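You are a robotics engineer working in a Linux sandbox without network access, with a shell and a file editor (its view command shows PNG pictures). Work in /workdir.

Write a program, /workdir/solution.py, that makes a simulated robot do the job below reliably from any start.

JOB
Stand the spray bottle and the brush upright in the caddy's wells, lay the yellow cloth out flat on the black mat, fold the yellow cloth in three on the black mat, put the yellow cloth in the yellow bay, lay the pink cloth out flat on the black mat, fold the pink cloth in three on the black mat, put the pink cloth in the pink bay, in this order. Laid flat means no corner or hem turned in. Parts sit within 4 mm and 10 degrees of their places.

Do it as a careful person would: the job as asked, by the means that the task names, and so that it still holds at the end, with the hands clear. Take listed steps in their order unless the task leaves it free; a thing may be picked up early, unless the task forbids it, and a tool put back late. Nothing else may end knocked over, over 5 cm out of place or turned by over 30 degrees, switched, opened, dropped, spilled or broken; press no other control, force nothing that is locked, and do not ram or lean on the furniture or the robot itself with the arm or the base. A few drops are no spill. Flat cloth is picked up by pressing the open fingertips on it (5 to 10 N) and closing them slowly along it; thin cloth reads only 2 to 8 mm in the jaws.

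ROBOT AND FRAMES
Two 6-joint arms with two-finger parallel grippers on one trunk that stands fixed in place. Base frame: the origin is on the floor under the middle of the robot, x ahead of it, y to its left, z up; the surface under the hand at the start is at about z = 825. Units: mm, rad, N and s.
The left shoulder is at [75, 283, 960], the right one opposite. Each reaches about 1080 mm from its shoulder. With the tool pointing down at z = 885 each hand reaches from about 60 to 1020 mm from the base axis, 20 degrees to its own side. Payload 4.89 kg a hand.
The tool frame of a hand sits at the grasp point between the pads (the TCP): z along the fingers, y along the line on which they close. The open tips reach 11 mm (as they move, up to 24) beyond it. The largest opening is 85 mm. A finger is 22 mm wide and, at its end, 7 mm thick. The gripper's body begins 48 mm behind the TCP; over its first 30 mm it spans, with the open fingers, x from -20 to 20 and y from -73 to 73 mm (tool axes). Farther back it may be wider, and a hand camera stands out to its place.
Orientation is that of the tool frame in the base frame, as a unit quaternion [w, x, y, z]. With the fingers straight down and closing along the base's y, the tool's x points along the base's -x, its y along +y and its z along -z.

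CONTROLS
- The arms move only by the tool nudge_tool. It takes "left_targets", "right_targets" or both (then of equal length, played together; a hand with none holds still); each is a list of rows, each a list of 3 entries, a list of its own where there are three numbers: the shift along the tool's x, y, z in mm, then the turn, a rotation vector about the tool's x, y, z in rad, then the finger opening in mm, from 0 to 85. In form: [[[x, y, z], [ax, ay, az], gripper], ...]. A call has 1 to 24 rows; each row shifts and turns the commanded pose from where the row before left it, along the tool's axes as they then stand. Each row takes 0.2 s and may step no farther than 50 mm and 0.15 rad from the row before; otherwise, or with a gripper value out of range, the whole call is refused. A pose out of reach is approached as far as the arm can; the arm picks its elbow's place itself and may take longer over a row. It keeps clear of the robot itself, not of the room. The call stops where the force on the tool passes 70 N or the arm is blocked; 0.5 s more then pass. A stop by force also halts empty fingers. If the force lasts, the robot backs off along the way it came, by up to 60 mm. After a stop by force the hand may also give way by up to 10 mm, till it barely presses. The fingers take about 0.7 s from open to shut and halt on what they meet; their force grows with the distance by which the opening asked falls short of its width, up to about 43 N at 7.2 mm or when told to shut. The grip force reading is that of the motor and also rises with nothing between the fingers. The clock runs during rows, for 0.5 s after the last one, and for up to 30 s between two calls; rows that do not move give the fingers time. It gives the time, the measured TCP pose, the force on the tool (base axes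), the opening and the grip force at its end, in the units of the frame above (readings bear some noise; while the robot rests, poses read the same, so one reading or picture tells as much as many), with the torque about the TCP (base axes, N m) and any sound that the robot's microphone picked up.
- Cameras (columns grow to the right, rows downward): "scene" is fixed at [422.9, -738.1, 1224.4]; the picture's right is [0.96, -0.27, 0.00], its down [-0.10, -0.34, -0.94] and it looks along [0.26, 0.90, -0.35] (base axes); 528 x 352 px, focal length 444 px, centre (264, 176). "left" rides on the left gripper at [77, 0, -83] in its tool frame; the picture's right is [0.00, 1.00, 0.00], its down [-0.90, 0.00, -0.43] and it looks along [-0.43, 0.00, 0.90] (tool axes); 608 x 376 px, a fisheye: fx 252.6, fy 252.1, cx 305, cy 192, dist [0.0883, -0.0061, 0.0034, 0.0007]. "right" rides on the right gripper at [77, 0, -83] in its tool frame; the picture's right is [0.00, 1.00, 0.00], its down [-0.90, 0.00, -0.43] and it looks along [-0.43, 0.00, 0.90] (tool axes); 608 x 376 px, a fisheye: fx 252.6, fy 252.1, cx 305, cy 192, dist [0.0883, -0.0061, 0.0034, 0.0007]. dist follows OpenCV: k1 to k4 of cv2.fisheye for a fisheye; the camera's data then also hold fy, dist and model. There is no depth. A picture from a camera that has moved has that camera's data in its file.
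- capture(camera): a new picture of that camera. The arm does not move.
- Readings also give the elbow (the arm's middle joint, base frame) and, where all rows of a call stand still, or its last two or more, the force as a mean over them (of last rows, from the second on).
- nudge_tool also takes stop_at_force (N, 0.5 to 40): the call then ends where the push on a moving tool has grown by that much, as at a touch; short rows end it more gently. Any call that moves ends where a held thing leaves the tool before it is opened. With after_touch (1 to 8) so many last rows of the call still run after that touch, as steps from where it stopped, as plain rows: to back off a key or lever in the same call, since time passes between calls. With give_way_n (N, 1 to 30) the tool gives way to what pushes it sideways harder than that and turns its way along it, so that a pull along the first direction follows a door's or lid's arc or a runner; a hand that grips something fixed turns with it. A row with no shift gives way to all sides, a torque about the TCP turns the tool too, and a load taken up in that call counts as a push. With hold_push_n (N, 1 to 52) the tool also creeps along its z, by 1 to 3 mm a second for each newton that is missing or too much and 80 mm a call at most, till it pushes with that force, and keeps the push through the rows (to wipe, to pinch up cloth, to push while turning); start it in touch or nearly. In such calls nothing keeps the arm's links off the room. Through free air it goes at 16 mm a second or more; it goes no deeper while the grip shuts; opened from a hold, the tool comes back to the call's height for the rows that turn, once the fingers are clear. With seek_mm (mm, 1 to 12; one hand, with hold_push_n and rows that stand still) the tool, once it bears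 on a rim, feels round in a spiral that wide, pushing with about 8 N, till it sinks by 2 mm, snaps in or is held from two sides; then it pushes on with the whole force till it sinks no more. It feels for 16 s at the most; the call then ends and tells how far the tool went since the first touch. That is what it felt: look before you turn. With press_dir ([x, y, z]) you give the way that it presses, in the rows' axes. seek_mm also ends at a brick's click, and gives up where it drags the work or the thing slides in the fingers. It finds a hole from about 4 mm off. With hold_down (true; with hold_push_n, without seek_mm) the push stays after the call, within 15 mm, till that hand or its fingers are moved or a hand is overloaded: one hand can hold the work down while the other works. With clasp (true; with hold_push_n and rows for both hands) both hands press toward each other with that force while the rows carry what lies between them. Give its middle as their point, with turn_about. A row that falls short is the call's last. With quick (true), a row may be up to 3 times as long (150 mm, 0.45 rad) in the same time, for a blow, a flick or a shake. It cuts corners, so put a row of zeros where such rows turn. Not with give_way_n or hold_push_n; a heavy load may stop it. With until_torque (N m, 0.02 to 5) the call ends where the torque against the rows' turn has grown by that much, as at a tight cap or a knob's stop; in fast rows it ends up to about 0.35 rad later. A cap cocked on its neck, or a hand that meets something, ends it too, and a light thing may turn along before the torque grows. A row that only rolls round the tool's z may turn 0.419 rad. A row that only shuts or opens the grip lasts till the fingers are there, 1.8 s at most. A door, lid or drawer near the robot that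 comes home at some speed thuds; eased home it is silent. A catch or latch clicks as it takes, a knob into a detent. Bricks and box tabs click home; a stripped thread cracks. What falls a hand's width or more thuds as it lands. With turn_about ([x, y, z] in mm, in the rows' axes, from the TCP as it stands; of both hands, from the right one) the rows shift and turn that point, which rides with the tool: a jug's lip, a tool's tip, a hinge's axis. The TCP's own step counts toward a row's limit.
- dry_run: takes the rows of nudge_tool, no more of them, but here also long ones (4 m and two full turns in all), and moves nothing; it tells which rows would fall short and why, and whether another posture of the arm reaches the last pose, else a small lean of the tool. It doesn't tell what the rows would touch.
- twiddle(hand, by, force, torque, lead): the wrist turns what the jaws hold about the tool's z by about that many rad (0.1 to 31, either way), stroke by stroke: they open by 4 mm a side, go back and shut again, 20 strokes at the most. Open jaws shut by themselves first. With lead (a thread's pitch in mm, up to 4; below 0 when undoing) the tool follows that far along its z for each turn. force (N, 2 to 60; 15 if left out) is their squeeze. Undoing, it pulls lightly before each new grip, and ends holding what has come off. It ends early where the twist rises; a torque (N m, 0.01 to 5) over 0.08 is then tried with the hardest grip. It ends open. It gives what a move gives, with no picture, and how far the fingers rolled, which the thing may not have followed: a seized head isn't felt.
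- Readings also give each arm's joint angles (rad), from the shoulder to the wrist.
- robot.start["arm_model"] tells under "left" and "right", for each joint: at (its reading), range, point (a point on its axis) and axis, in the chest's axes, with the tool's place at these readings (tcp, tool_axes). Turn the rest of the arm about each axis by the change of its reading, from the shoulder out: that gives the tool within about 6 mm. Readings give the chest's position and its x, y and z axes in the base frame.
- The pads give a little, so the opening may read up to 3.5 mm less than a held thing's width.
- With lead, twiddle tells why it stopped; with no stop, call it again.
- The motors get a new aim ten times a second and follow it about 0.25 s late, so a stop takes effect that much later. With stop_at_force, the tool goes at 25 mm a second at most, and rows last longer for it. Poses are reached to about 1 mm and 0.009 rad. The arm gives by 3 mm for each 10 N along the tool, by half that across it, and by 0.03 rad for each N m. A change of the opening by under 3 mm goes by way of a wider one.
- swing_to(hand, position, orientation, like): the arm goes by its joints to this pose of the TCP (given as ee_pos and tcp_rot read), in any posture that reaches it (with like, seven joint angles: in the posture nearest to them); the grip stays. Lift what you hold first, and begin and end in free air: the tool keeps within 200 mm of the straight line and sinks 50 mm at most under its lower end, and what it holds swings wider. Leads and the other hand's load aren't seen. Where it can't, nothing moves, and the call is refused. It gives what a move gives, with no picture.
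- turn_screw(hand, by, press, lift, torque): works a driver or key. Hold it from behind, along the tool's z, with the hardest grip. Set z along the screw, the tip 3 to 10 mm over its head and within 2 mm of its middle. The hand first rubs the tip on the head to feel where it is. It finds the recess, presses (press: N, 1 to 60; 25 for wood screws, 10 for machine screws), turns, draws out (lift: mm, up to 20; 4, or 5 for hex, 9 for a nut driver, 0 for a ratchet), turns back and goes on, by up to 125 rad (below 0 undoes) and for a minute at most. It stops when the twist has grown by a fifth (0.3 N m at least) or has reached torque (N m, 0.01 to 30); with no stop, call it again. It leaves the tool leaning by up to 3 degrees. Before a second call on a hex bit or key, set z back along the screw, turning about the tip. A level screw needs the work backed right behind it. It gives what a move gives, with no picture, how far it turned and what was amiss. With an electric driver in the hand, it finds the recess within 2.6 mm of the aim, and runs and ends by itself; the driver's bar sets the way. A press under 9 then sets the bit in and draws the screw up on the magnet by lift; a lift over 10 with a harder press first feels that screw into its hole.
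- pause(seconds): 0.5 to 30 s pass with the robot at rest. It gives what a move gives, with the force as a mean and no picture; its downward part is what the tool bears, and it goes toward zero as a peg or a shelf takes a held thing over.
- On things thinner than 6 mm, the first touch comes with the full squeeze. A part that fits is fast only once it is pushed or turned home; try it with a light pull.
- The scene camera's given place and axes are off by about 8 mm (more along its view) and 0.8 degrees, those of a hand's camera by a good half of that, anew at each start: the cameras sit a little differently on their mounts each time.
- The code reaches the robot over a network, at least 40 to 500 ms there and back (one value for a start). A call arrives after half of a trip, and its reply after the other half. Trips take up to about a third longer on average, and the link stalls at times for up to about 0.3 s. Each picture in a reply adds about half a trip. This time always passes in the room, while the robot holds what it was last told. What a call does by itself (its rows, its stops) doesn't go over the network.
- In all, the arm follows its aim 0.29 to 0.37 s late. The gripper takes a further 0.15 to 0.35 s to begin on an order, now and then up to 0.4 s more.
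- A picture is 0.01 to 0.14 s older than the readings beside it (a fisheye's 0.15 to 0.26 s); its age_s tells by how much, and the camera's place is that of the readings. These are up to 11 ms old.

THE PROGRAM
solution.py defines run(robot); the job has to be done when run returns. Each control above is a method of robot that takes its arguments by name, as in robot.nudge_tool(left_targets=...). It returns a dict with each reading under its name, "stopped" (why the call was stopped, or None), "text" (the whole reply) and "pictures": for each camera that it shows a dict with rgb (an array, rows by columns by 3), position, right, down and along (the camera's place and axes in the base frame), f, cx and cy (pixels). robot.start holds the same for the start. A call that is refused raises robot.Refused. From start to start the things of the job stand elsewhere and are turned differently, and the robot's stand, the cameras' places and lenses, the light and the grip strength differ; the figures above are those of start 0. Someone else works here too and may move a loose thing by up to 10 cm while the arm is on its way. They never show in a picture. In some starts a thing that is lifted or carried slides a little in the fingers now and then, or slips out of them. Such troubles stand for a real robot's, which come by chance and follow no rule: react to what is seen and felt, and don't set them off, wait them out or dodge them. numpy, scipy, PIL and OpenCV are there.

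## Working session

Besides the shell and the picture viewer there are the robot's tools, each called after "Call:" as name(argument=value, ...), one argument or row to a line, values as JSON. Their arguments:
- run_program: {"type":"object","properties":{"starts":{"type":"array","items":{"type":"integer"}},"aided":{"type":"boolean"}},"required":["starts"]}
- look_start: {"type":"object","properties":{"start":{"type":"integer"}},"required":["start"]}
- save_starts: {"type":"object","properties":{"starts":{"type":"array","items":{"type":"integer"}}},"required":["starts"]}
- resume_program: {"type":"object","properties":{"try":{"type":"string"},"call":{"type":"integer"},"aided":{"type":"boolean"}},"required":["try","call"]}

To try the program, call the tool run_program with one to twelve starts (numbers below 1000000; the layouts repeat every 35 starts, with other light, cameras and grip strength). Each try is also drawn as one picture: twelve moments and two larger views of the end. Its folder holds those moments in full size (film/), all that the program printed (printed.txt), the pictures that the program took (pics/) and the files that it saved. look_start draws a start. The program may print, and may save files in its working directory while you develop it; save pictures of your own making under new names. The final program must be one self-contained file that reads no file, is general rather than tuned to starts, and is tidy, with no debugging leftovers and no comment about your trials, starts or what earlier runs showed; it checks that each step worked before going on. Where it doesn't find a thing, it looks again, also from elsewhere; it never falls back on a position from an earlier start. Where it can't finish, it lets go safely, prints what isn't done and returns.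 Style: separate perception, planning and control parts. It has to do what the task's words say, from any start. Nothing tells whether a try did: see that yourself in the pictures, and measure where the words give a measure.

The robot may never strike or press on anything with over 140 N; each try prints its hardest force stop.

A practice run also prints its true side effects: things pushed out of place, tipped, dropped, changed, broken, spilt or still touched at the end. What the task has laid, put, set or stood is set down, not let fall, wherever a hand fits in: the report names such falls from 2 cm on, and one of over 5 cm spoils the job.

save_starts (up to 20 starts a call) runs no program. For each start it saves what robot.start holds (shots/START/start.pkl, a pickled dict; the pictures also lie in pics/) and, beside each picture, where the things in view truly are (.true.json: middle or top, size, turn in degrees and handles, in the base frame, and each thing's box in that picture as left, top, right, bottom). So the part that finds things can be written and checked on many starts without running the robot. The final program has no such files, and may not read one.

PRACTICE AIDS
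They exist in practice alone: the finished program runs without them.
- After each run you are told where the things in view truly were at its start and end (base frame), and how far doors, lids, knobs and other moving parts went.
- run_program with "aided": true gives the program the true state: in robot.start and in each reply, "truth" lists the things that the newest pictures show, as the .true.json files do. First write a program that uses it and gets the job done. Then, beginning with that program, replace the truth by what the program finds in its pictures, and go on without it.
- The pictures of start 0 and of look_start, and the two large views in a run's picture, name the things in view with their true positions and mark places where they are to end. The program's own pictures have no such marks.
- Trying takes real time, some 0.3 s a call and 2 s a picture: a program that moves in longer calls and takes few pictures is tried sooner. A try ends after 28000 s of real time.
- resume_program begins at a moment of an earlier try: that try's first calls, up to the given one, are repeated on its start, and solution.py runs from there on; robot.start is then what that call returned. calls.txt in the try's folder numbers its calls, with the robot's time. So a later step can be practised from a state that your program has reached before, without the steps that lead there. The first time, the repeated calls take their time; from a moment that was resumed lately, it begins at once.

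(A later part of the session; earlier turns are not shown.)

View /workdir/runs/004_start0/film.png

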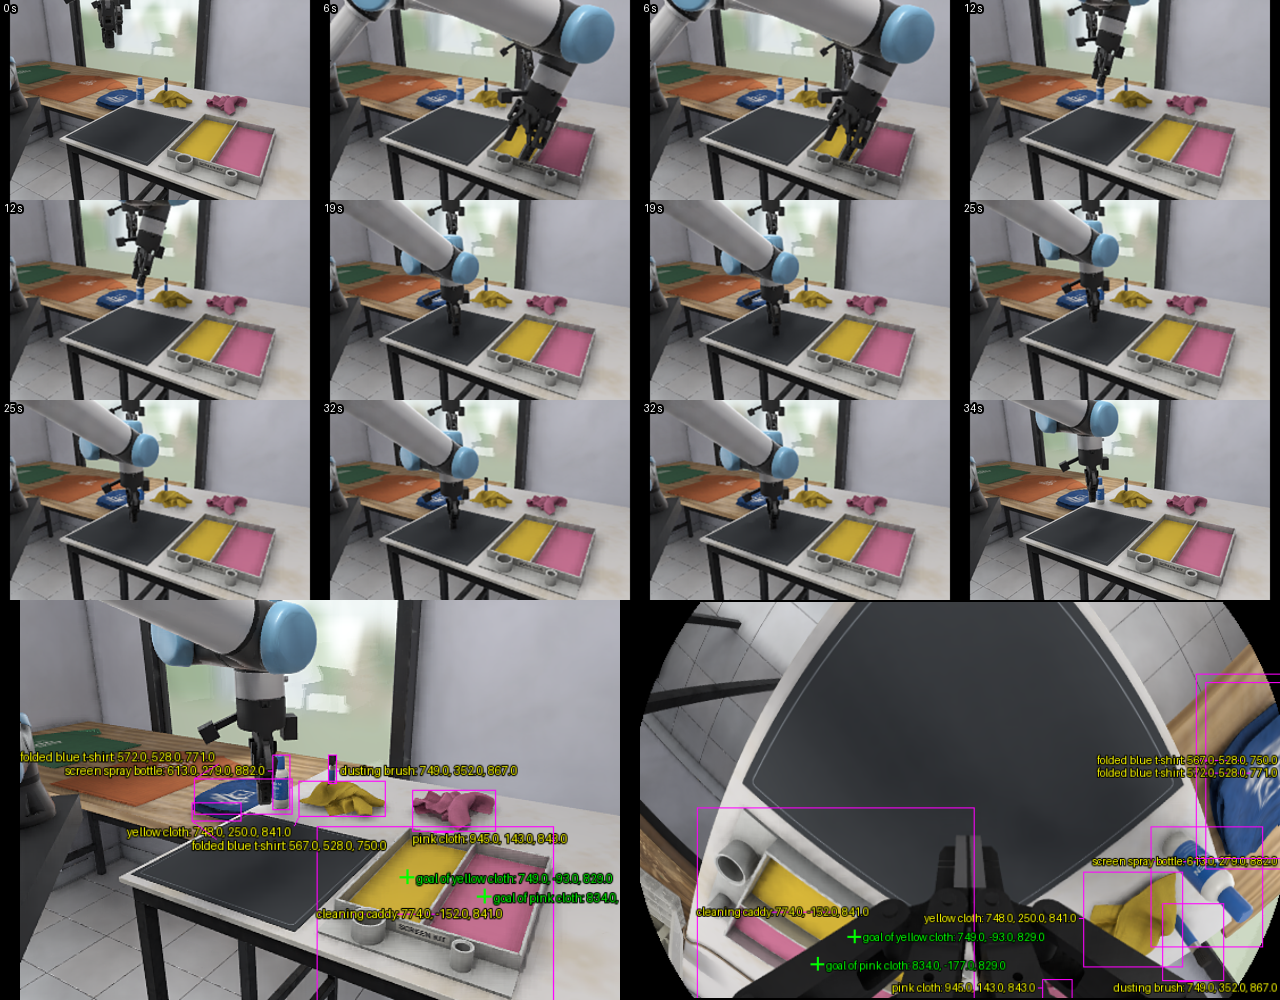

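```bash
cd /workdir; cat > dev/mont.py <<'E'
import sys,cv2,numpy as np,glob,os
# mont.py out cols scale files...
out,cols,sc=sys.argv[1],int(sys.argv[2]),float(sys.argv[3])
ims=[]
for f in sys.argv[4:]:
    im=cv2.imread(f); im=cv2.resize(im,None,fx=sc,fy=sc,interpolation=cv2.INTER_CUBIC if sc>1 else cv2.INTER_AREA)
    cv2.putText(im,os.path.basename(f)[:-4],(3,14),0,0.5,(0,0,255),1); ims.append(im)
H=max(i.shape[0] for i in ims);W=max(i.shape[1] for i in ims)
rows=(len(ims)+cols-1)//cols
M=np.zeros((rows*H,cols*W,3),np.uint8)
for k,i in enumerate(ims): M[k//cols*H:k//cols*H+i.shape[0],k%cols*W:k%cols*W+i.shape[1]]=i
cv2.imwrite(out,M)
E
python3 dev/mont.py dev/v.png 2 1.5 runs/004_start0/pics/{002_left,003_right,006_left,007_right}.png
```

```text
(no output)
```

View /workdir/dev/v.png

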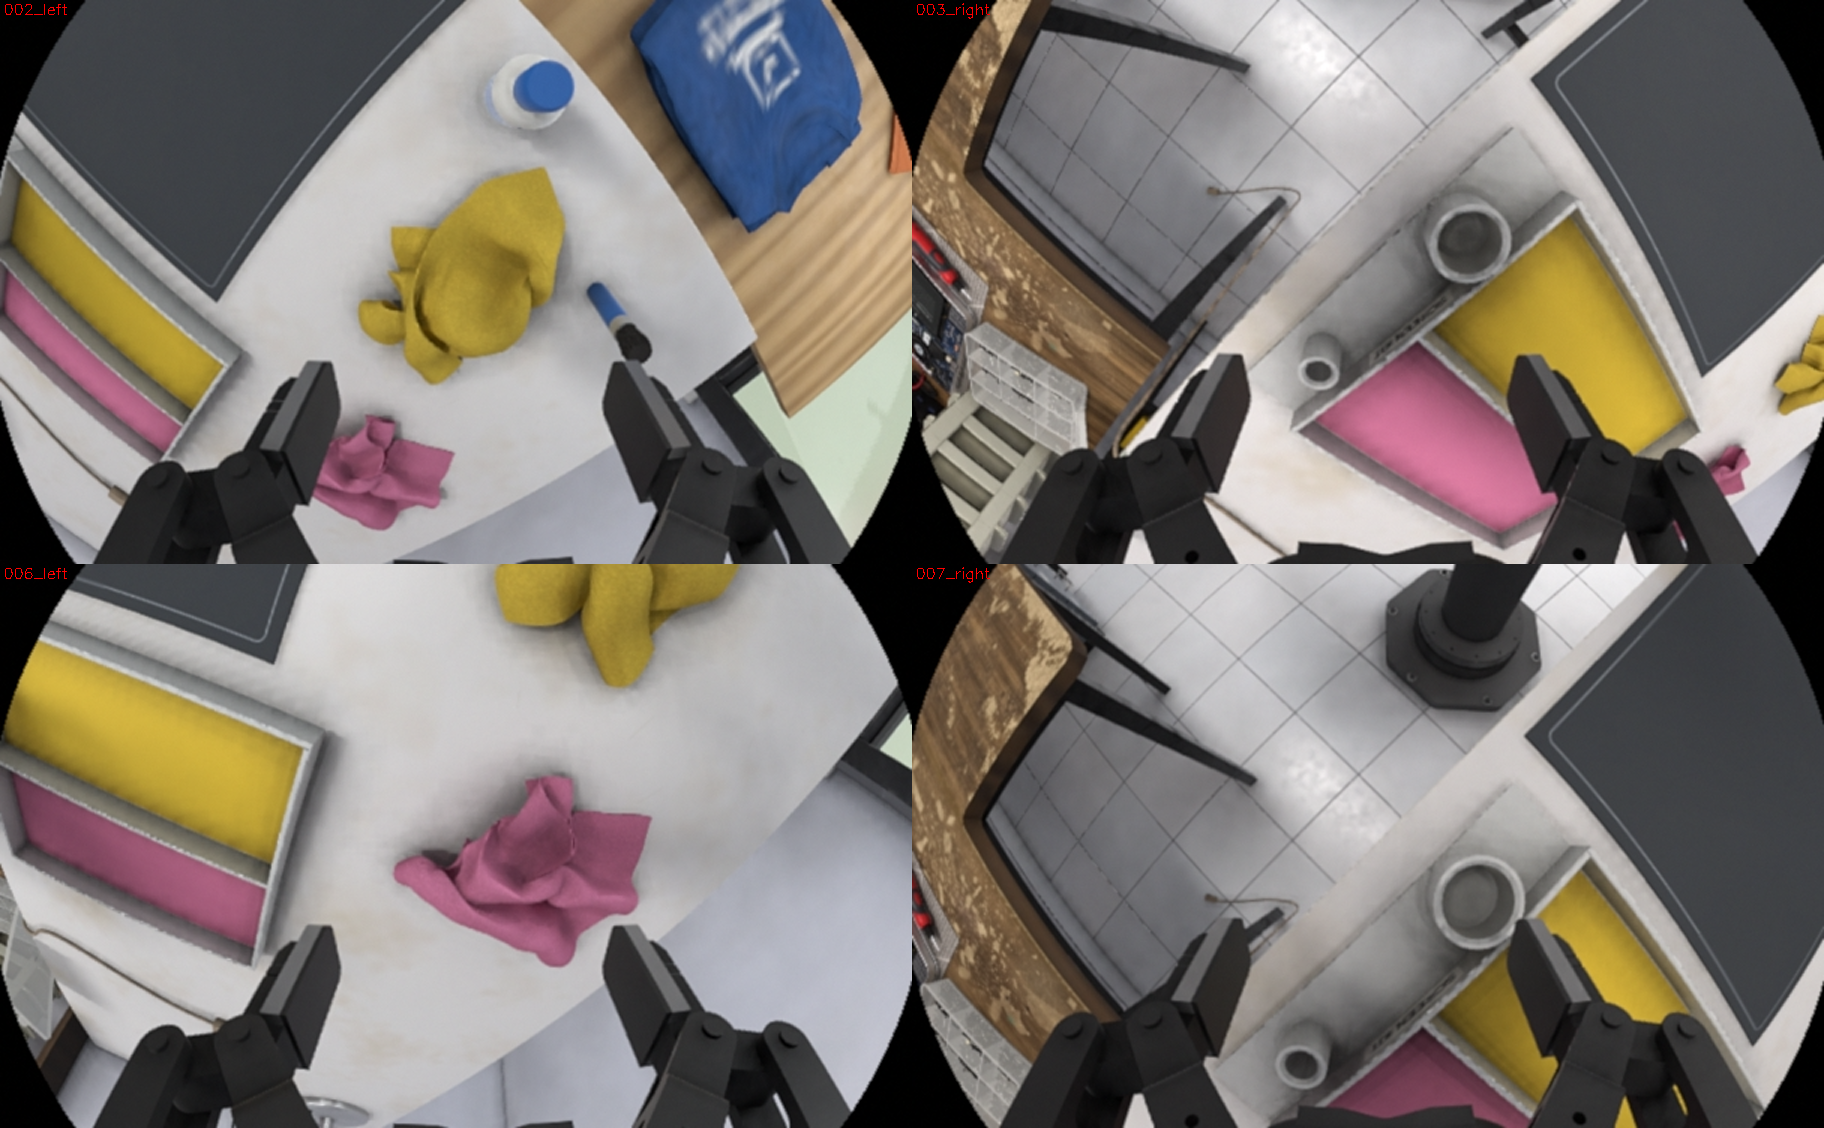

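```bash
cd /workdir; cat > dev/cam.py <<'E'
class Cam:
    def __init__(self, p):
        self.rgb = p.get('rgb'); self.o = np.array(p['position'], float)
        self.R = np.array([p['right'], p['down'], p['along']], float)
        self.f = np.array([p['f'], p.get('fy', p['f'])]); self.c = np.array([p['cx'], p['cy']])
        self.k = np.array(p['dist']) if p.get('model') == 'fisheye' else None
    def project(self, P):
        q = (np.asarray(P, float) - self.o) @ self.R.T
        if self.k is None:
            return q[..., :2] / q[..., 2:] * self.f + self.c
        r = np.maximum(np.hypot(q[..., 0], q[..., 1]), 1e-9); t = np.arctan2(r, q[..., 2])
        d = t * (1 + sum(k * t ** (2 * i + 2) for i, k in enumerate(self.k)))
        return q[..., :2] * (d / r)[..., None] * self.f + self.c
    def ray(self, uv):
        m = (np.asarray(uv, float) - self.c) / self.f
        if self.k is None:
            v = np.concatenate([m, np.ones(m.shape[:-1] + (1,))], -1)
            v /= np.linalg.norm(v, axis=-1, keepdims=True)
        else:
            d = np.maximum(np.hypot(m[..., 0], m[..., 1]), 1e-9); t = d.copy()
            for _ in range(12):
                t = d / (1 + sum(k * t ** (2 * i + 2) for i, k in enumerate(self.k)))
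            v = np.concatenate([m * (np.sin(t) / d)[..., None], np.cos(t)[..., None]], -1)
        return v @ self.R
    def on_plane(self, uv, z):
        v = self.ray(uv)
        return self.o + v * ((z - self.o[2]) / v[..., 2:])
    def ortho(self, c, z, half, res=1.0, yaw=0.):
        n = int(2 * half / res); a = (np.arange(n) + .5) * res - half
        U, V = np.meshgrid(a, a)
        ex = np.array([np.cos(yaw), np.sin(yaw)]); ey = np.array([-ex[1], ex[0]])
        xy = np.asarray(c)[:2] + U[..., None] * ex - V[..., None] * ey
        uv = self.project(np.concatenate([xy, np.full(U.shape + (1,), z)], -1)).astype(np.float32)
        return cv2.remap(self.rgb, uv[..., 0], uv[..., 1], cv2.INTER_CUBIC)
def load(f):
    import json
    p = json.load(open(f[:-4] + '.json')); p['rgb'] = cv2.imread(f)[..., ::-1].copy(); return Cam(p)
E
cat > dev/t1.py <<'E'
exec(open('dev/lib0.py').read()); exec(open('dev/cam.py').read())
a=load('runs/004_start0/pics/003_right.png'); b=load('runs/004_start0/pics/007_right.png')
def tri(obs):
    A=np.zeros((3,3));B=np.zeros(3)
    for c,uv in obs:
        v=c.ray(np.array(uv,float)); M=np.eye(3)-np.outer(v,v); A+=M;B+=M@c.o
    return np.linalg.solve(A,B)
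print(a.o,b.o)
print(tri([(a,((1470-912)/1.5,241/1.5)),(b,((1478-912)/1.5,(903-564)/1.5))]))
print(tri([(a,((1319-912)/1.5,371/1.5)),(b,((1300-912)/1.5,(1065-564)/1.5))]))
ims=[c.ortho([690,-260],857,130,0.4,-np.pi/4) for c in (a,b)]
cv2.imwrite('dev/v.png',np.hstack(ims)[...,::-1])
E
python3 dev/t1.py
```

```text
[ 564.6 -260.5 1043.5] [ 602.2 -258.3 1028.1]
[ 632.24665569 -202.25160113  837.13036168]
[ 721.60347356 -295.30410043  842.42323038]
```

View /workdir/dev/v.png

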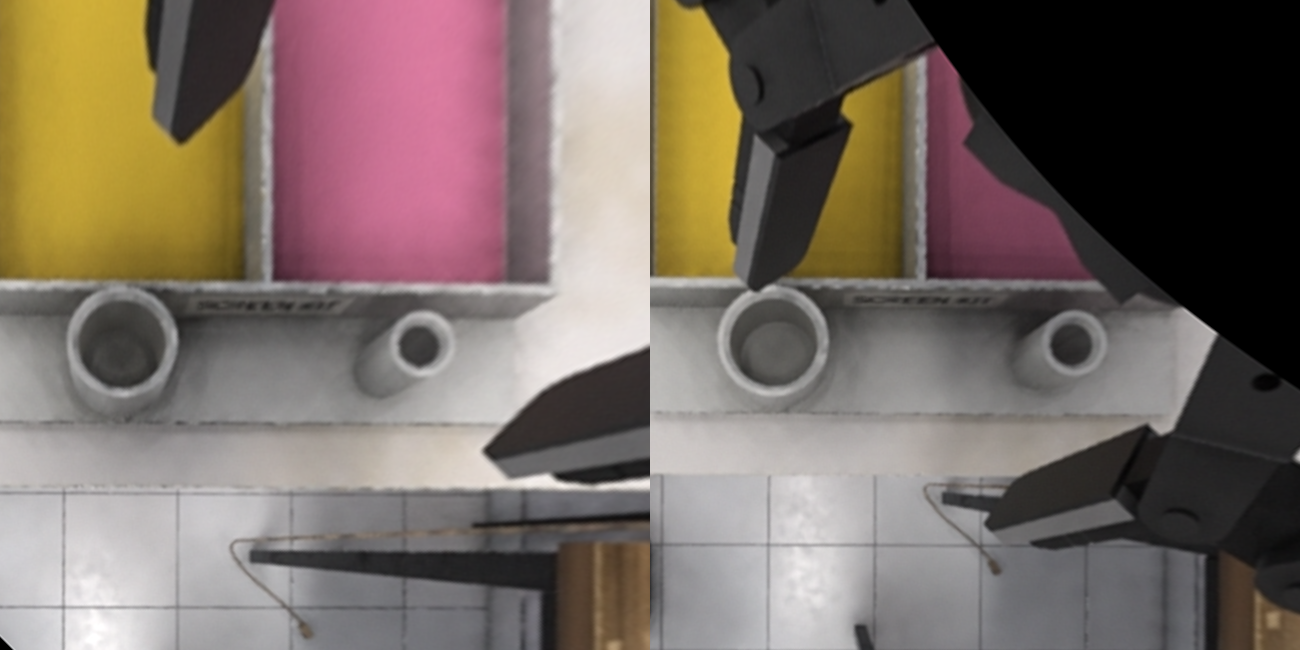

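```bash
cd /workdir; cat > dev/lib1.py <<'E'
import time
import numpy as np
import cv2
from scipy.spatial.transform import Rotation as Rot

UP = np.array([0., 0., 1.])
HANDS = ('left', 'right')
def unit(v):
    v = np.asarray(v, float); return v / np.linalg.norm(v)
def quat_mat(q):
    return Rot.from_quat([q[1], q[2], q[3], q[0]]).as_matrix()
def tool_rot(yaw, lean=0.0, lean_az=None):
    R = Rot.from_euler('z', yaw).as_matrix() @ np.diag([-1., 1., -1.])
    az = yaw if lean_az is None else lean_az
    ax = np.array([np.sin(az), -np.cos(az), 0.])
    return Rot.from_rotvec(ax * lean).as_matrix() @ R
D = np.radians
class Arms:
    def __init__(self, robot):
        self.robot = robot
        self.r = robot.start
        self.grip = {h: (0. if self.r[h + '_gripper_width'] < 9 else min(85., self.r[h + '_gripper_width'])) for h in HANDS}
        self.cmd = {h: (self.pos(h), self.rot(h)) for h in HANDS}
    def pos(self, h): return np.array(self.r[h + '_ee_pos'], float)
    def rot(self, h): return quat_mat(self.r[h + '_tcp_rot'])
    def rows(self, h, path):
        p, R = self.cmd[h]
        out = []
        for q, S, g in path:
            out.append([(R.T @ (q - p)).tolist(), Rot.from_matrix(R.T @ S).as_rotvec().tolist(), float(g)])
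            p, R = q, S
        return out
    def play(self, paths, **kw):
        n = max(len(p) for p in paths.values())
        paths = {h: p + [p[-1]] * (n - len(p)) for h, p in paths.items()}
        for i in range(0, n, 24):
            self.r = self.robot.nudge_tool(**{h + '_targets': self.rows(h, p[i:i + 24]) for h, p in paths.items()}, **kw)
            for h, p in paths.items():
                q, S, self.grip[h] = p[min(i + 24, n) - 1]
                self.cmd[h] = (q, S)
                e = np.linalg.norm(q - self.pos(h))
                if self.r['stopped'] or 'hold_push_n' in kw: self.cmd[h] = (self.pos(h), S if not self.r['stopped'] else self.rot(h))
                elif e > 6: print('  off', h, np.round(q), self.pos(h), self.r['text'].split('\n')[-1]); self.cmd[h] = (self.pos(h), self.rot(h))
            if self.r['stopped']:
                if 'as much as was asked' not in self.r['stopped']: print('  STOP', self.r['stopped'])
                break
        return self.r
    def line(self, h, a, g, n):
        p, R, w0 = a
        q, S, w = g
        rv = Rot.from_matrix(R.T @ S).as_rotvec()
        return [(p + (q - p) * k / n, R @ Rot.from_rotvec(rv * k / n).as_matrix(), w) for k in range(1, n + 1)]
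    def move(self, step=40., turn=0.13, rest=0, **kw):
        goals = {h: kw.pop(h) for h in HANDS if h in kw}
        goals = {h: g if isinstance(g, list) else [g] for h, g in goals.items()}
        cur = {h: (*self.cmd[h], self.grip[h]) for h in goals}
        paths = {h: [] for h in goals}
        for i in range(max(len(g) for g in goals.values())):
            n = 1; nxt = {}
            for h, gs in goals.items():
                g = tuple(gs[min(i, len(gs) - 1)]) + (None,) * 3
                nxt[h] = tuple(c if v is None else (np.array(v, float) if k == 0 else v) for k, (v, c) in enumerate(zip(g, cur[h])))
                a = Rot.from_matrix(cur[h][1].T @ nxt[h][1]).magnitude()
                n = max(n, int(np.ceil(np.linalg.norm(nxt[h][0] - cur[h][0]) / step)), int(np.ceil(a / turn)))
            for h in goals: paths[h] += self.line(h, cur[h], nxt[h], n)
            cur = nxt
        for h in goals: paths[h] += [paths[h][-1]] * rest
        return self.play(paths, **kw)
    def close(self, hands, w1=0., n=6, **kw):
        return self.play({h: [(*self.cmd[h], w) for w in np.linspace(self.grip[h], w1, n + 1)[1:]] + [(*self.cmd[h], w1)] * 2 for h in hands}, **kw)
    def snap(self, cam):
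        c = self.robot.capture(camera=cam)
        self.r = {**self.r, 'truth': c.get('truth')}
        return c['pictures'][cam]
    def say(self, tag, *hs):
        r = self.r
        print(tag, 't', r['t'], *[(h, r[h + '_ee_pos'], 'F', r[h + '_ft_force'], 'w', r[h + '_gripper_width'], 'gf', r[h + '_grip_force']) for h in hs], 'wall %.0f' % (time.time() - T0))
    def cloth(self, name='yellow cloth'):
        t = truth(self.r, name)
        print('   truth', t and {k: v for k, v in t.items() if k != 'name'}); return t
T0 = time.time()
def truth(r, name):
    for t in r.get('truth') or []:
        if t['name'] == name: return t
E
cat > dev/e2.py <<'E'
def run(robot):
    A = Arms(robot)
    c = np.array(A.cloth()['corners'][3])
    # pinch near a visible corner
    p = np.array([760, 185, 900.])
    A.move(left=[([760, 185, 1050], tool_rot(0), 40), (p,)], right=([450, -200, 1000], tool_rot(D(45), D(40))))
    A.snap('left')
    A.move(left=([760,185,845],), step=5, stop_at_force=5); A.say('touch', 'left')
    A.snap('left')
    A.close(['left'], hold_push_n=7); A.say('closed', 'left'); print(A.r['text'].split('\n')[-1])
    A.snap('left'); A.cloth()
    A.move(left=([760,185,1000],), step=25); A.say('up', 'left')
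    A.snap('scene'); A.cloth()
    A.move(left=[([760,185,1230],), ([600,80,1230],)], step=30); A.say('up', 'left')
    A.snap('scene'); A.cloth()
    A.snap('right'); A.snap('left'); A.cloth()
    A.r = robot.pause(seconds=2); A.say('pause', 'left'); A.snap('scene'); A.cloth()
E
cat dev/lib1.py dev/e2.py > solution.py
```

```text
(no output)
```

Call:
run_program(
  starts=[0],
  aided=true,
)

```text
start 0: the program ran to its end; ended at 24 s after 14 calls; force stops 0; side effects: yellow cloth is still touched; picture: runs/005_start0/film.png
truly, at the start (base frame, mm): screen spray bottle middle [613.0, 279.0, 882.0], turned 19.0 degrees; dusting brush middle [749.0, 352.0, 867.0], turned -40.0 degrees; yellow cloth middle [748.0, 250.0, 841.0]; black mat top [541.0, 42.0, 827.0], turned -135.0 degrees; yellow bay top [749.0, -93.0, 829.0], turned -45.0 degrees; pink cloth middle [945.0, 143.0, 843.0]; pink bay top [834.0, -177.0, 829.0], turned -45.0 degrees; folded blue t-shirt middle [572.0, 528.0, 771.0], turned -44.0 degrees; folded blue t-shirt middle [567.0, 528.0, 750.0], turned -46.0 degrees; cleaning caddy middle [774.0, -152.0, 841.0], turned -45.0 degrees
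truly, at the end (base frame, mm): screen spray bottle middle [613.0, 279.0, 882.0], turned 19.0 degrees; dusting brush middle [749.0, 352.0, 867.0], turned -40.0 degrees; yellow cloth middle [600.0, 88.0, 1058.0]; black mat top [541.0, 42.0, 827.0], turned -135.0 degrees; yellow bay top [749.0, -93.0, 829.0], turned -45.0 degrees; pink cloth middle [945.0, 143.0, 843.0]; pink bay top [834.0, -177.0, 829.0], turned -45.0 degrees; cleaning caddy middle [774.0, -152.0, 841.0], turned -45.0 degrees
   truth {'centre': [748.0, 250.0, 841.0], 'corners': [[829.0, 225.0, 836.0], [697.0, 320.0, 829.0], [656.0, 303.0, 826.0], [767.0, 170.0, 833.0]], 'top_z': 874.0}
touch t 7.1 ('left', [760.3, 186.5, 854.0], 'F', [-0.4, -1.8, 2.0], 'w', 40.3, 'gf', 0.0) wall 16
closed t 12.0 ('left', [760.2, 186.0, 853.6], 'F', [0.6, -2.2, 7.0], 'w', 2.6, 'gf', 43.0) wall 38
chest axes: [[1.0, 0.0, 0.0002], [0.0, 1.0, 0.0001], [-0.0002, -0.0001, 1.0]]
   truth {'centre': [750.0, 239.0, 838.0], 'corners': [[830.0, 185.0, 835.0], [717.0, 315.0, 829.0], [654.0, 288.0, 826.0], [695.0, 198.0, 826.0]], 'top_z': 871.0}
up t 14.7 ('left', [759.2, 185.6, 995.6], 'F', [-0.6, -0.3, -0.7], 'w', 2.6, 'gf', 43.1) wall 49
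   truth {'centre': [754.0, 215.0, 886.0], 'corners': [[745.0, 154.0, 907.0], [833.0, 198.0, 894.0], [740.0, 283.0, 828.0], [664.0, 188.0, 826.0]], 'top_z': 986.0}
up t 19.3 ('left', [598.8, 81.7, 1228.6], 'F', [0.0, -0.5, -1.0], 'w', 2.6, 'gf', 43.2) wall 64
   truth {'centre': [604.0, 93.0, 1059.0], 'corners': [[647.0, 42.0, 994.0], [657.0, 146.0, 977.0], [630.0, 176.0, 958.0], [546.0, 46.0, 994.0]], 'top_z': 1219.0}
   truth {'centre': [601.0, 89.0, 1058.0], 'corners': [[648.0, 33.0, 996.0], [647.0, 148.0, 967.0], [615.0, 157.0, 961.0], [539.0, 44.0, 997.0]], 'top_z': 1219.0}
pause t 23.8 ('left', [599.0, 81.8, 1228.8], 'F', [1.0, 0.4, -0.3], 'w', 2.6, 'gf', 42.6) wall 79
   truth {'centre': [600.0, 89.0, 1058.0], 'corners': [[643.0, 29.0, 997.0], [657.0, 130.0, 973.0], [618.0, 151.0, 959.0], [533.0, 50.0, 998.0]], 'top_z': 1219.0}
```

```bash
cd /workdir; ls runs/005_start0/pics; python3 dev/mont.py dev/v.png 3 1 $(ls runs/005_start0/pics/*.png | grep -v 000_)
```

```text
000_left.json
000_left.png
000_right.json
000_right.png
000_scene.json
000_scene.png
002_left.json
002_left.png
005_left.json
005_left.png
007_left.json
007_left.png
010_scene.json
010_scene.png
012_scene.json
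012_scene.png
013_right.json
013_right.png
014_left.json
014_left.png
016_scene.json
016_scene.png
```

View /workdir/dev/v.png

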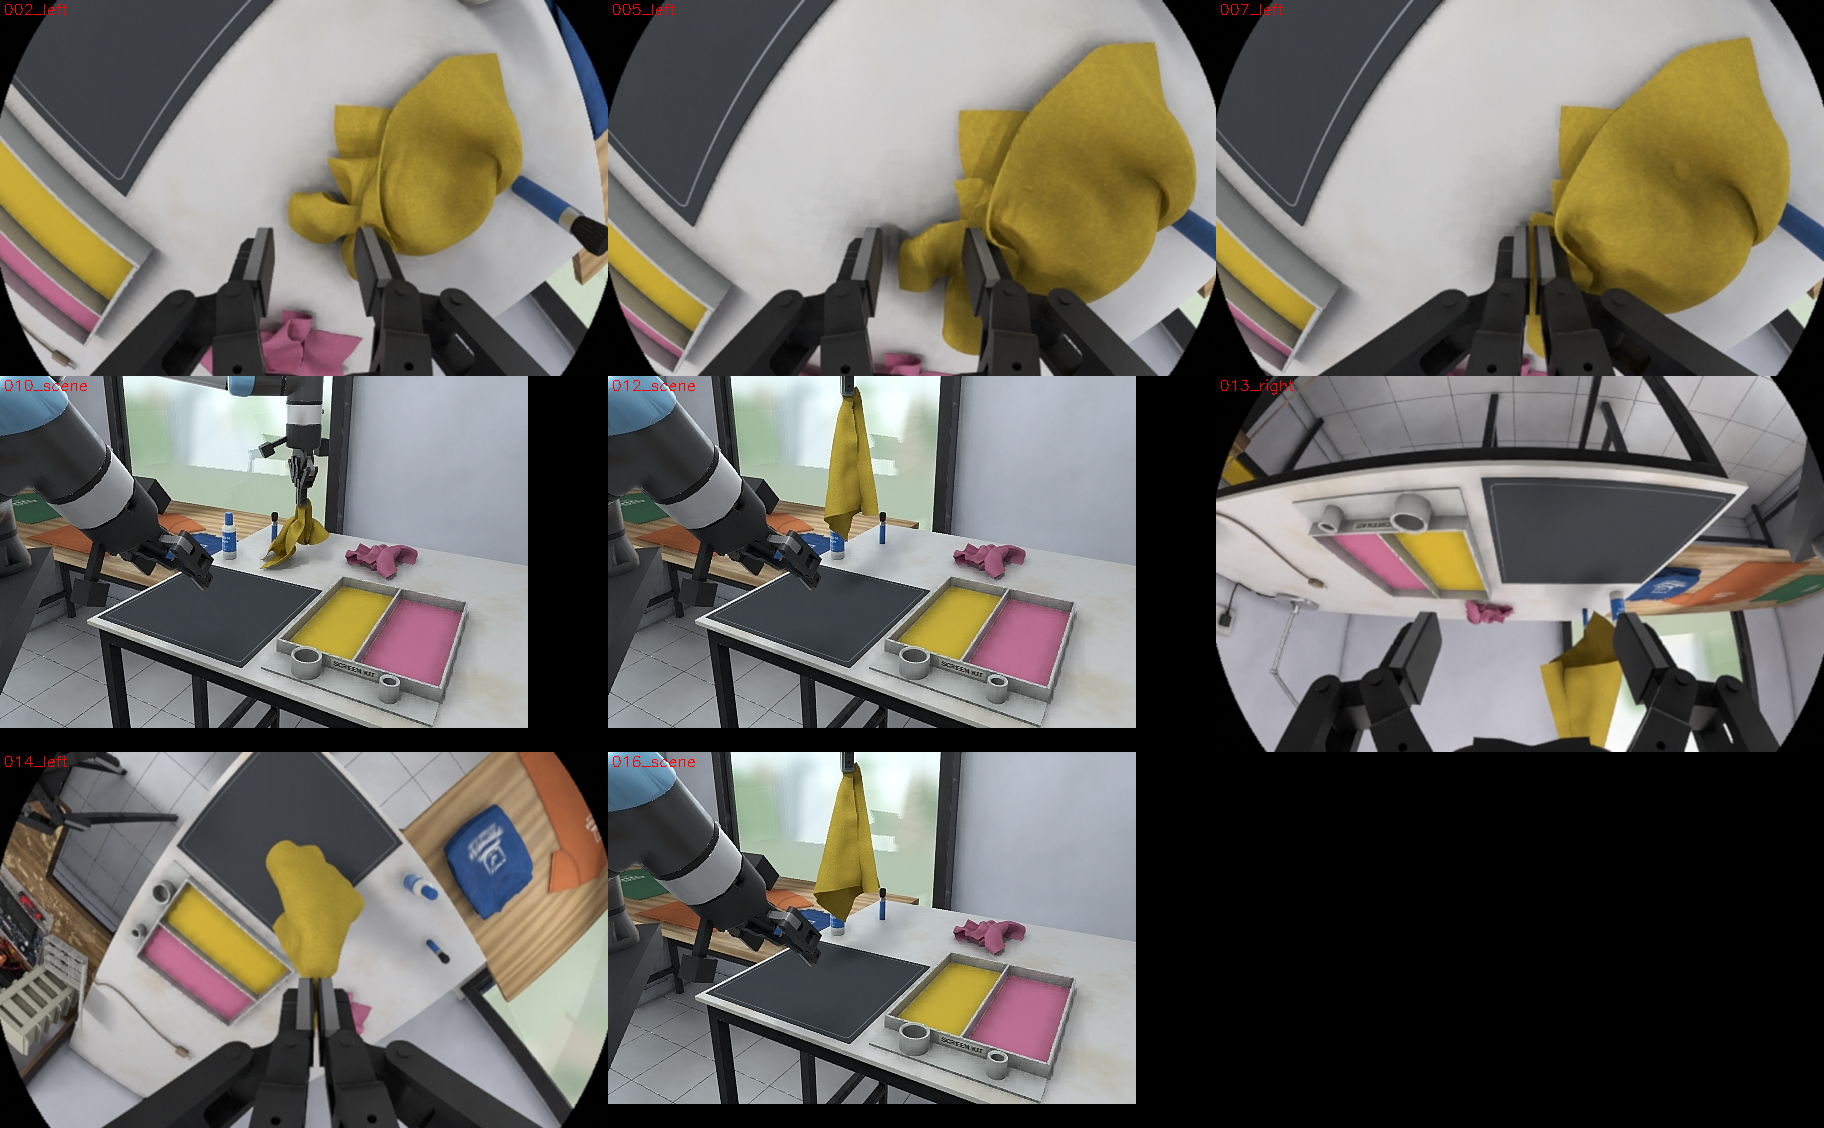

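```bash
cd /workdir; cat > dev/x1.py <<'E'
class Mat:
    def __init__(s, top, yaw=D(-45)):
        s.o = np.array([top[0], top[1], top[2]], float); s.yaw = yaw
        s.B = Rot.from_euler('z', yaw).as_matrix()
    def W(s, u, v, h=0.): return s.o + s.B @ np.array([u, v, h], float)
    def L(s, p): return s.B.T @ (np.array(p, float) - s.o)
TIP = 24.
HALF = 300
def cloth_mask(img, name):
    hsv = cv2.cvtColor(img, cv2.COLOR_RGB2HSV); H, S, V = [hsv[..., i].astype(int) for i in range(3)]
    m = ((H > 17) & (H < 35) & (S > 130) & (V > 40)) if name == 'yellow' else ((H > 150) & (H < 178) & (S > 70) & (V > 40))
    return m.astype(np.uint8)
def top_view(A, M, hand, name, tag):
    cam = Cam(A.snap(hand))
    img = cam.ortho(M.o, M.o[2] + 1, HALF, 1., M.yaw)
    m = cloth_mask(img, name); m[:, HALF + 175:] = 0; m[:, :HALF - 170] = 0
    n, lab, st, _ = cv2.connectedComponentsWithStats(m)
    m = (lab == 1 + np.argmax(st[1:, 4])).astype(np.uint8)
    c = max(cv2.findContours(m, cv2.RETR_EXTERNAL, cv2.CHAIN_APPROX_NONE)[0], key=len)[:, 0].astype(float)
    cv2.imwrite(f'top_{tag}.png', img[..., ::-1])
    return np.stack([c[:, 0] + .5 - HALF, HALF - c[:, 1] - .5], 1)
def tip_of(c, d):
    i = np.argmax(c @ d); t = c[i]
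    near = c[(np.abs(np.linalg.norm(c - t, axis=1) - 30) < 1.5)]
    a = np.arctan2((near - t) @ np.array([-d[1], d[0]]), (near - t) @ -d)
    mid = (a.max() + a.min()) / 2
    b = -d * np.cos(mid) + np.array([-d[1], d[0]]) * np.sin(mid)
    print('   tip', t, 'angle', np.degrees(a.max() - a.min()).round(), 'inward', b.round(2))
    return t, b
def yaw_for(M, axis, pref):
    a = M.yaw + np.arctan2(axis[1], axis[0]) - np.pi / 2
    return pref + (a - pref + np.pi / 2) % np.pi - np.pi / 2
def pinch(A, M, goals, w=40):
    A.move(**{h: [(M.W(*p, TIP + 50), R, w), (M.W(*p, TIP + 8),)] for h, (p, R) in goals.items()})
    for h, (p, R) in goals.items():
        A.move(**{h: (M.W(*p, TIP - 8),)}, step=4, stop_at_force=4); A.say('touch', h)
        A.close([h], n=5, hold_push_n=7); A.say('closed', h)
E
cat > dev/e3.py <<'E'
def run(robot):
    A = Arms(robot)
    M = Mat(truth(A.r, 'black mat')['top'])
    c = M.L(A.cloth()['centre'])
    rng = np.random.default_rng(int(abs(A.pos('left')[0]) * 10))
    p = c[:2] + [rng.uniform(-30, 30), -25]
    A.move(left=[(M.W(*p, 220), tool_rot(D(-45)), 40), (M.W(*p, 75),)], right=(M.W(100, -300, 250), tool_rot(D(45))))
    A.move(left=(M.W(*p, 15),), step=5, stop_at_force=3); A.say('touch', 'left')
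    A.close(['left'], n=3); A.say('closed', 'left')
    A.move(left=[(M.W(*p, 380),), (M.W(0, -110, 384),)]); A.snap('scene'); A.cloth()
    A.move(left=[(M.W(0, 190, 84),), (M.W(0, 215, 84),)], step=30); A.say('laid', 'left')
    A.move(right=(M.W(0, -40, 160), tool_rot(D(45)), 85))
    c = top_view(A, M, 'right', 'yellow', 'a'); A.cloth()
    t, b = tip_of(c, np.array([0, -1.]))
    pinch(A, M, {'right': (t + 20 * b, tool_rot(yaw_for(M, [-b[1], b[0]], D(45))))}); A.snap('right')
    span = np.linalg.norm(A.pos('left') - A.pos('right')); print('span', span)
    A.move(left=(M.W(-60, span / 2, 300), tool_rot(D(45))), right=(M.W(-60, -span / 2, 300), tool_rot(D(45))), step=30)
    A.say('up', 'left', 'right')
    A.move(left=(M.W(-60, span / 2 + 60, 300),), step=5, stop_at_force=3); A.say('taut', 'left', 'right')
    span = np.linalg.norm(A.pos('left') - A.pos('right')); print('span', span)
    A.snap('scene'); A.cloth()
    A.move(left=[(M.W(-160, span / 2, 280),), (M.W(100, span / 2, 35),), (M.W(125, span / 2, 35),)], right=[(M.W(-160, -span / 2, 280),), (M.W(100, -span / 2, 35),), (M.W(125, -span / 2, 35),)], step=30)
    A.move(left=(None, None, 40), rest=2)
    A.move(left=[(M.W(125, span / 2, 120),), (M.W(-10, 20, 200), tool_rot(D(-45)), 85)])
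    c = top_view(A, M, 'left', 'yellow', 'b'); A.cloth()
    t, b = tip_of(c, np.array([-1, 0.]))
    pinch(A, M, {'left': (t + 20 * b, tool_rot(yaw_for(M, [-b[1], b[0]], D(-45))))}); A.snap('left')
    span = np.linalg.norm(A.pos('left') - A.pos('right')); print('span', span)
    pl, pr = M.L(A.pos('left')), M.L(A.pos('right'))
    A.move(left=[(M.W(*pl[:2], 300),), (M.W(-60, span / 2, 300), tool_rot(D(0)))], right=[(M.W(*pr[:2], 300),), (M.W(-60, -span / 2, 300), tool_rot(D(90)))], step=30)
    A.move(left=(M.W(-60, span / 2 + 60, 300),), step=5, stop_at_force=3); A.say('taut', 'left', 'right')
    span = np.linalg.norm(A.pos('left') - A.pos('right')); print('span', span)
    A.snap('scene'); A.cloth()
    A.move(left=[(M.W(-190, span / 2, 280),), (M.W(60, span / 2, 40),), (M.W(110, span / 2, 28),)], right=[(M.W(-190, -span / 2, 280),), (M.W(60, -span / 2, 40),), (M.W(110, -span / 2, 28),)], step=30)
    A.snap('scene')
    A.move(left=(None, None, 40), right=(None, None, 40), rest=2)
    A.move(left=[(M.W(110, span / 2, 120),), (M.W(0, 300, 250),)], right=[(M.W(110, -span / 2, 120),), (M.W(0, 40, 200), tool_rot(D(45)), 85)])
    c = top_view(A, M, 'right', 'yellow', 'c'); A.cloth(); A.say('end')
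E
cat dev/lib1.py dev/cam.py dev/x1.py dev/e3.py > solution.py
```

```text
(no output)
```

Call:
run_program(
  starts=[7,15,42],
  aided=true,
)

```text
start 7: the program crashed; ended at 27 s after 11 calls; force stops 0; side effects: yellow cloth is still touched; picture: runs/006_start7/film.png
truly, at the start (base frame, mm): screen spray bottle middle [775.0, 413.0, 882.0], turned -171.0 degrees; dusting brush middle [800.0, 310.0, 867.0], turned -35.0 degrees; yellow cloth middle [748.0, 250.0, 841.0]; black mat top [541.0, 42.0, 827.0], turned -135.0 degrees; yellow bay top [749.0, -93.0, 829.0], turned -45.0 degrees; pink cloth middle [907.0, 97.0, 846.0]; pink bay top [834.0, -177.0, 829.0], turned -45.0 degrees; cleaning caddy middle [774.0, -152.0, 841.0], turned -45.0 degrees; folded blue t-shirt middle [572.0, 528.0, 771.0], turned -44.0 degrees; folded blue t-shirt middle [567.0, 528.0, 750.0], turned -46.0 degrees
truly, at the end (base frame, mm): screen spray bottle middle [775.0, 413.0, 882.0], turned -171.0 degrees; dusting brush middle [800.0, 310.0, 867.0], turned -35.0 degrees; yellow cloth middle [681.0, 201.0, 862.0]; black mat top [541.0, 42.0, 827.0], turned -135.0 degrees; yellow bay top [749.0, -93.0, 829.0], turned -45.0 degrees; pink cloth middle [907.0, 97.0, 846.0]; pink bay top [834.0, -177.0, 829.0], turned -45.0 degrees; cleaning caddy middle [774.0, -152.0, 841.0], turned -45.0 degrees; folded blue t-shirt middle [572.0, 528.0, 771.0], turned -44.0 degrees; folded blue t-shirt middle [567.0, 528.0, 750.0], turned -46.0 degrees
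   truth {'centre': [748.0, 250.0, 841.0], 'corners': [[829.0, 225.0, 836.0], [697.0, 320.0, 829.0], [656.0, 303.0, 826.0], [767.0, 170.0, 833.0]], 'top_z': 874.0}
touch t 6.4 ('left', [747.7, 214.5, 853.1], 'F', [0.5, 0.8, 2.8], 'w', 40.4, 'gf', 0.1) wall 18
closed t 10.4 ('left', [747.8, 214.8, 856.2], 'F', [0.6, 2.0, 6.7], 'w', 3.7, 'gf', 35.0) wall 46
   truth {'centre': [461.0, -24.0, 1157.0], 'corners': [[488.0, -92.0, 1204.0], [535.0, -33.0, 1167.0], [439.0, 32.0, 1140.0], [401.0, -54.0, 1120.0]], 'top_z': 1212.0}
laid t 19.8 ('left', [693.4, 195.2, 910.6], 'F', [-0.7, -1.0, -0.6], 'w', 3.7, 'gf', 34.4) wall 106
   truth {'centre': [681.0, 201.0, 862.0], 'corners': [[716.0, 140.0, 905.0], [762.0, 203.0, 870.0], [597.0, 239.0, 837.0], [589.0, 223.0, 835.0]], 'top_z': 913.0}
   tip [-55.5 153.5] angle 119.0 inward [-0.05  1.  ]
  off right [624. 205. 859.] [581.3 130.9 936.6] chest axes: [[1.0, 0.0, 0.0], [0.0, 1.0, 0.0], [0.0, 0.0, 1.0]]
  off right [613. 186. 866.] [582.4 131.3 935.6] chest axes: [[1.0, 0.0, 0.0], [0.0, 1.0, 0.0], [0.0, 0.0, 1.0]]
Traceback (most recent call last):
  File "solution.py", line 173, in run
    pinch(A, M, {'right': (t + 20 * b, tool_rot(yaw_for(M, [-b[1], b[0]], D(45))))}); A.snap('right')
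    ~~~~~^^^^^^^^^^^^^^^^^^^^^^^^^^^^^^^^^^^^^^^^^^^^^^^^^^^^^^^^^^^^^^^^^^^^^^^^^^^
  File "solution.py", line 157, in pinch
    A.move(**{h: (M.W(*p, TIP - 8),)}, step=4, stop_at_force=4); A.say('touch', h)
    ~~~~~~^^^^^^^^^^^^^^^^^^^^^^^^^^^^^^^^^^^^^^^^^^^^^^^^^^^^^
  File "solution.py", line 68, in move
    return self.play(paths, **kw)
           ~~~~~~~~~^^^^^^^^^^^^^
  File "solution.py", line 37, in play
    self.r = self.robot.nudge_tool(**{h + '_targets': self.rows(h, p[i:i + 24]) for h, p in paths.items()}, **kw)
             ~~~~~~~~~~~~~~~~~~~~~^^^^^^^^^^^^^^^^^^^^^^^^^^^^^^^^^^^^^^^^^^^^^^^^^^^^^^^^^^^^^^^^^^^^^^^^^^^^^^^
Refused: row 1 steps farther than a row can; nothing moved

start 15: the program crashed; ended at 25 s after 11 calls; force stops 0; side effects: yellow cloth is still touched; picture: runs/006_start15/film.png
truly, at the start (base frame, mm): screen spray bottle middle [796.0, 316.0, 882.0], turned -25.0 degrees; dusting brush middle [745.0, 348.0, 867.0], turned -30.0 degrees; yellow cloth middle [748.0, 250.0, 841.0]; black mat top [541.0, 42.0, 827.0], turned -135.0 degrees; yellow bay top [749.0, -93.0, 829.0], turned -45.0 degrees; pink cloth middle [963.0, 140.0, 839.0]; pink bay top [834.0, -177.0, 829.0], turned -45.0 degrees; cleaning caddy middle [774.0, -152.0, 841.0], turned -45.0 degrees; folded blue t-shirt middle [572.0, 528.0, 771.0], turned -44.0 degrees; orange t-shirt middle [342.0, 894.0, 742.0]; folded blue t-shirt middle [567.0, 528.0, 750.0], turned -46.0 degrees
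truly, at the end (base frame, mm): screen spray bottle middle [796.0, 316.0, 882.0], turned -25.0 degrees; dusting brush middle [745.0, 348.0, 867.0], turned -30.0 degrees; yellow cloth middle [689.0, 187.0, 863.0]; black mat top [541.0, 42.0, 827.0], turned -135.0 degrees; yellow bay top [749.0, -93.0, 829.0], turned -45.0 degrees; pink cloth middle [963.0, 140.0, 839.0]; pink bay top [834.0, -177.0, 829.0], turned -45.0 degrees; cleaning caddy middle [774.0, -152.0, 841.0], turned -45.0 degrees; folded blue t-shirt middle [572.0, 528.0, 771.0], turned -44.0 degrees; folded blue t-shirt middle [567.0, 528.0, 750.0], turned -46.0 degrees
   truth {'centre': [748.0, 250.0, 841.0], 'corners': [[829.0, 225.0, 836.0], [697.0, 320.0, 829.0], [656.0, 303.0, 826.0], [767.0, 170.0, 833.0]], 'top_z': 874.0}
touch t 7.7 ('left', [736.3, 227.9, 851.1], 'F', [-0.3, -0.8, 2.1], 'w', 40.1, 'gf', 0.1) wall 20
closed t 11.0 ('left', [736.3, 228.2, 855.1], 'F', [0.0, 1.7, 10.0], 'w', 7.8, 'gf', 19.3) wall 40
   truth {'centre': [468.0, -33.0, 1160.0], 'corners': [[484.0, -100.0, 1191.0], [533.0, -49.0, 1144.0], [436.0, 23.0, 1152.0], [396.0, 10.0, 1105.0]], 'top_z': 1224.0}
laid t 19.6 ('left', [693.4, 194.3, 910.9], 'F', [0.2, 0.2, 0.3], 'w', 4.0, 'gf', 24.4) wall 93
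   truth {'centre': [689.0, 188.0, 863.0], 'corners': [[713.0, 127.0, 826.0], [752.0, 205.0, 845.0], [595.0, 231.0, 826.0], [612.0, 177.0, 828.0]], 'top_z': 924.0}
   tip [-21.5 153.5] angle 167.0 inward [0.05 1.  ]
  off right [649. 179. 859.] [606.4 126.8 930.2] chest axes: [[1.0, 0.0001, -0.0001], [-0.0001, 1.0, 0.0], [0.0001, 0.0, 1.0]]
  off right [643. 172. 855.] [607.1 127.2 930.4] chest axes: [[1.0, 0.0, 0.0], [0.0, 1.0, 0.0], [0.0, 0.0, 1.0]]
Traceback (most recent call last):
  File "solution.py", line 173, in run
    pinch(A, M, {'right': (t + 20 * b, tool_rot(yaw_for(M, [-b[1], b[0]], D(45))))}); A.snap('right')
    ~~~~~^^^^^^^^^^^^^^^^^^^^^^^^^^^^^^^^^^^^^^^^^^^^^^^^^^^^^^^^^^^^^^^^^^^^^^^^^^^
  File "solution.py", line 157, in pinch
    A.move(**{h: (M.W(*p, TIP - 8),)}, step=4, stop_at_force=4); A.say('touch', h)
    ~~~~~~^^^^^^^^^^^^^^^^^^^^^^^^^^^^^^^^^^^^^^^^^^^^^^^^^^^^^
  File "solution.py", line 68, in move
    return self.play(paths, **kw)
           ~~~~~~~~~^^^^^^^^^^^^^
  File "solution.py", line 37, in play
    self.r = self.robot.nudge_tool(**{h + '_targets': self.rows(h, p[i:i + 24]) for h, p in paths.items()}, **kw)
             ~~~~~~~~~~~~~~~~~~~~~^^^^^^^^^^^^^^^^^^^^^^^^^^^^^^^^^^^^^^^^^^^^^^^^^^^^^^^^^^^^^^^^^^^^^^^^^^^^^^^
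Refused: row 1 steps farther than a row can; nothing moved

start 42: the program crashed; ended at 26 s after 11 calls; force stops 0; side effects: yellow cloth is still touched; picture: runs/006_start42/film.png
truly, at the start (base frame, mm): screen spray bottle middle [775.0, 413.0, 882.0], turned -171.0 degrees; dusting brush middle [800.0, 310.0, 867.0], turned -35.0 degrees; yellow cloth middle [748.0, 250.0, 841.0]; black mat top [541.0, 42.0, 827.0], turned -135.0 degrees; yellow bay top [749.0, -92.0, 829.0], turned -45.0 degrees; pink cloth middle [907.0, 97.0, 846.0]; pink bay top [834.0, -177.0, 829.0], turned -45.0 degrees; cleaning caddy middle [774.0, -152.0, 841.0], turned -45.0 degrees; folded blue t-shirt middle [572.0, 528.0, 771.0], turned -44.0 degrees
truly, at the end (base frame, mm): screen spray bottle middle [775.0, 413.0, 882.0], turned -171.0 degrees; dusting brush middle [800.0, 310.0, 867.0], turned -35.0 degrees; yellow cloth middle [677.0, 204.0, 862.0]; black mat top [541.0, 42.0, 827.0], turned -135.0 degrees; yellow bay top [749.0, -92.0, 829.0], turned -45.0 degrees; pink cloth middle [907.0, 97.0, 846.0]; pink bay top [834.0, -177.0, 829.0], turned -45.0 degrees; cleaning caddy middle [774.0, -152.0, 841.0], turned -45.0 degrees; folded blue t-shirt middle [572.0, 528.0, 771.0], turned -44.0 degrees; folded blue t-shirt middle [567.0, 528.0, 750.0], turned -46.0 degrees
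   truth {'centre': [748.0, 250.0, 841.0], 'corners': [[829.0, 225.0, 836.0], [697.0, 320.0, 829.0], [656.0, 304.0, 826.0], [767.0, 170.0, 833.0]], 'top_z': 874.0}
touch t 6.2 ('left', [750.5, 212.2, 853.1], 'F', [0.3, 0.5, 2.0], 'w', 40.2, 'gf', 0.5) wall 18
closed t 9.5 ('left', [750.5, 212.1, 856.9], 'F', [0.3, 1.9, 8.1], 'w', 8.3, 'gf', 23.1) wall 38
   truth {'centre': [456.0, -17.0, 1156.0], 'corners': [[483.0, -85.0, 1198.0], [535.0, -39.0, 1177.0], [433.0, 34.0, 1136.0], [392.0, -17.0, 1100.0]], 'top_z': 1211.0}
laid t 18.5 ('left', [692.4, 193.8, 910.7], 'F', [0.1, -0.1, -0.1], 'w', 4.0, 'gf', 24.2) wall 97
   truth {'centre': [677.0, 204.0, 862.0], 'corners': [[712.0, 144.0, 898.0], [763.0, 193.0, 876.0], [632.0, 251.0, 850.0], [583.0, 202.0, 828.0]], 'top_z': 911.0}
   tip [-89.5 149.5] angle 69.0 inward [0.06 1.  ]
  off right [598. 224. 859.] [561.7 132.4 940. ] chest axes: [[1.0, 0.0, 0.0], [0.0, 1.0, 0.0], [0.0, 0.0, 1.0]]
  off right [587. 195. 873.] [561.6 132.5 938.9] chest axes: [[1.0, 0.0, 0.0], [0.0, 1.0, 0.0], [0.0, 0.0, 1.0]]
Traceback (most recent call last):
  File "solution.py", line 173, in run
    pinch(A, M, {'right': (t + 20 * b, tool_rot(yaw_for(M, [-b[1], b[0]], D(45))))}); A.snap('right')
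    ~~~~~^^^^^^^^^^^^^^^^^^^^^^^^^^^^^^^^^^^^^^^^^^^^^^^^^^^^^^^^^^^^^^^^^^^^^^^^^^^
  File "solution.py", line 157, in pinch
    A.move(**{h: (M.W(*p, TIP - 8),)}, step=4, stop_at_force=4); A.say('touch', h)
    ~~~~~~^^^^^^^^^^^^^^^^^^^^^^^^^^^^^^^^^^^^^^^^^^^^^^^^^^^^^
  File "solution.py", line 68, in move
    return self.play(paths, **kw)
           ~~~~~~~~~^^^^^^^^^^^^^
  File "solution.py", line 37, in play
    self.r = self.robot.nudge_tool(**{h + '_targets': self.rows(h, p[i:i + 24]) for h, p in paths.items()}, **kw)
             ~~~~~~~~~~~~~~~~~~~~~^^^^^^^^^^^^^^^^^^^^^^^^^^^^^^^^^^^^^^^^^^^^^^^^^^^^^^^^^^^^^^^^^^^^^^^^^^^^^^^
Refused: row 1 steps farther than a row can; nothing moved
```

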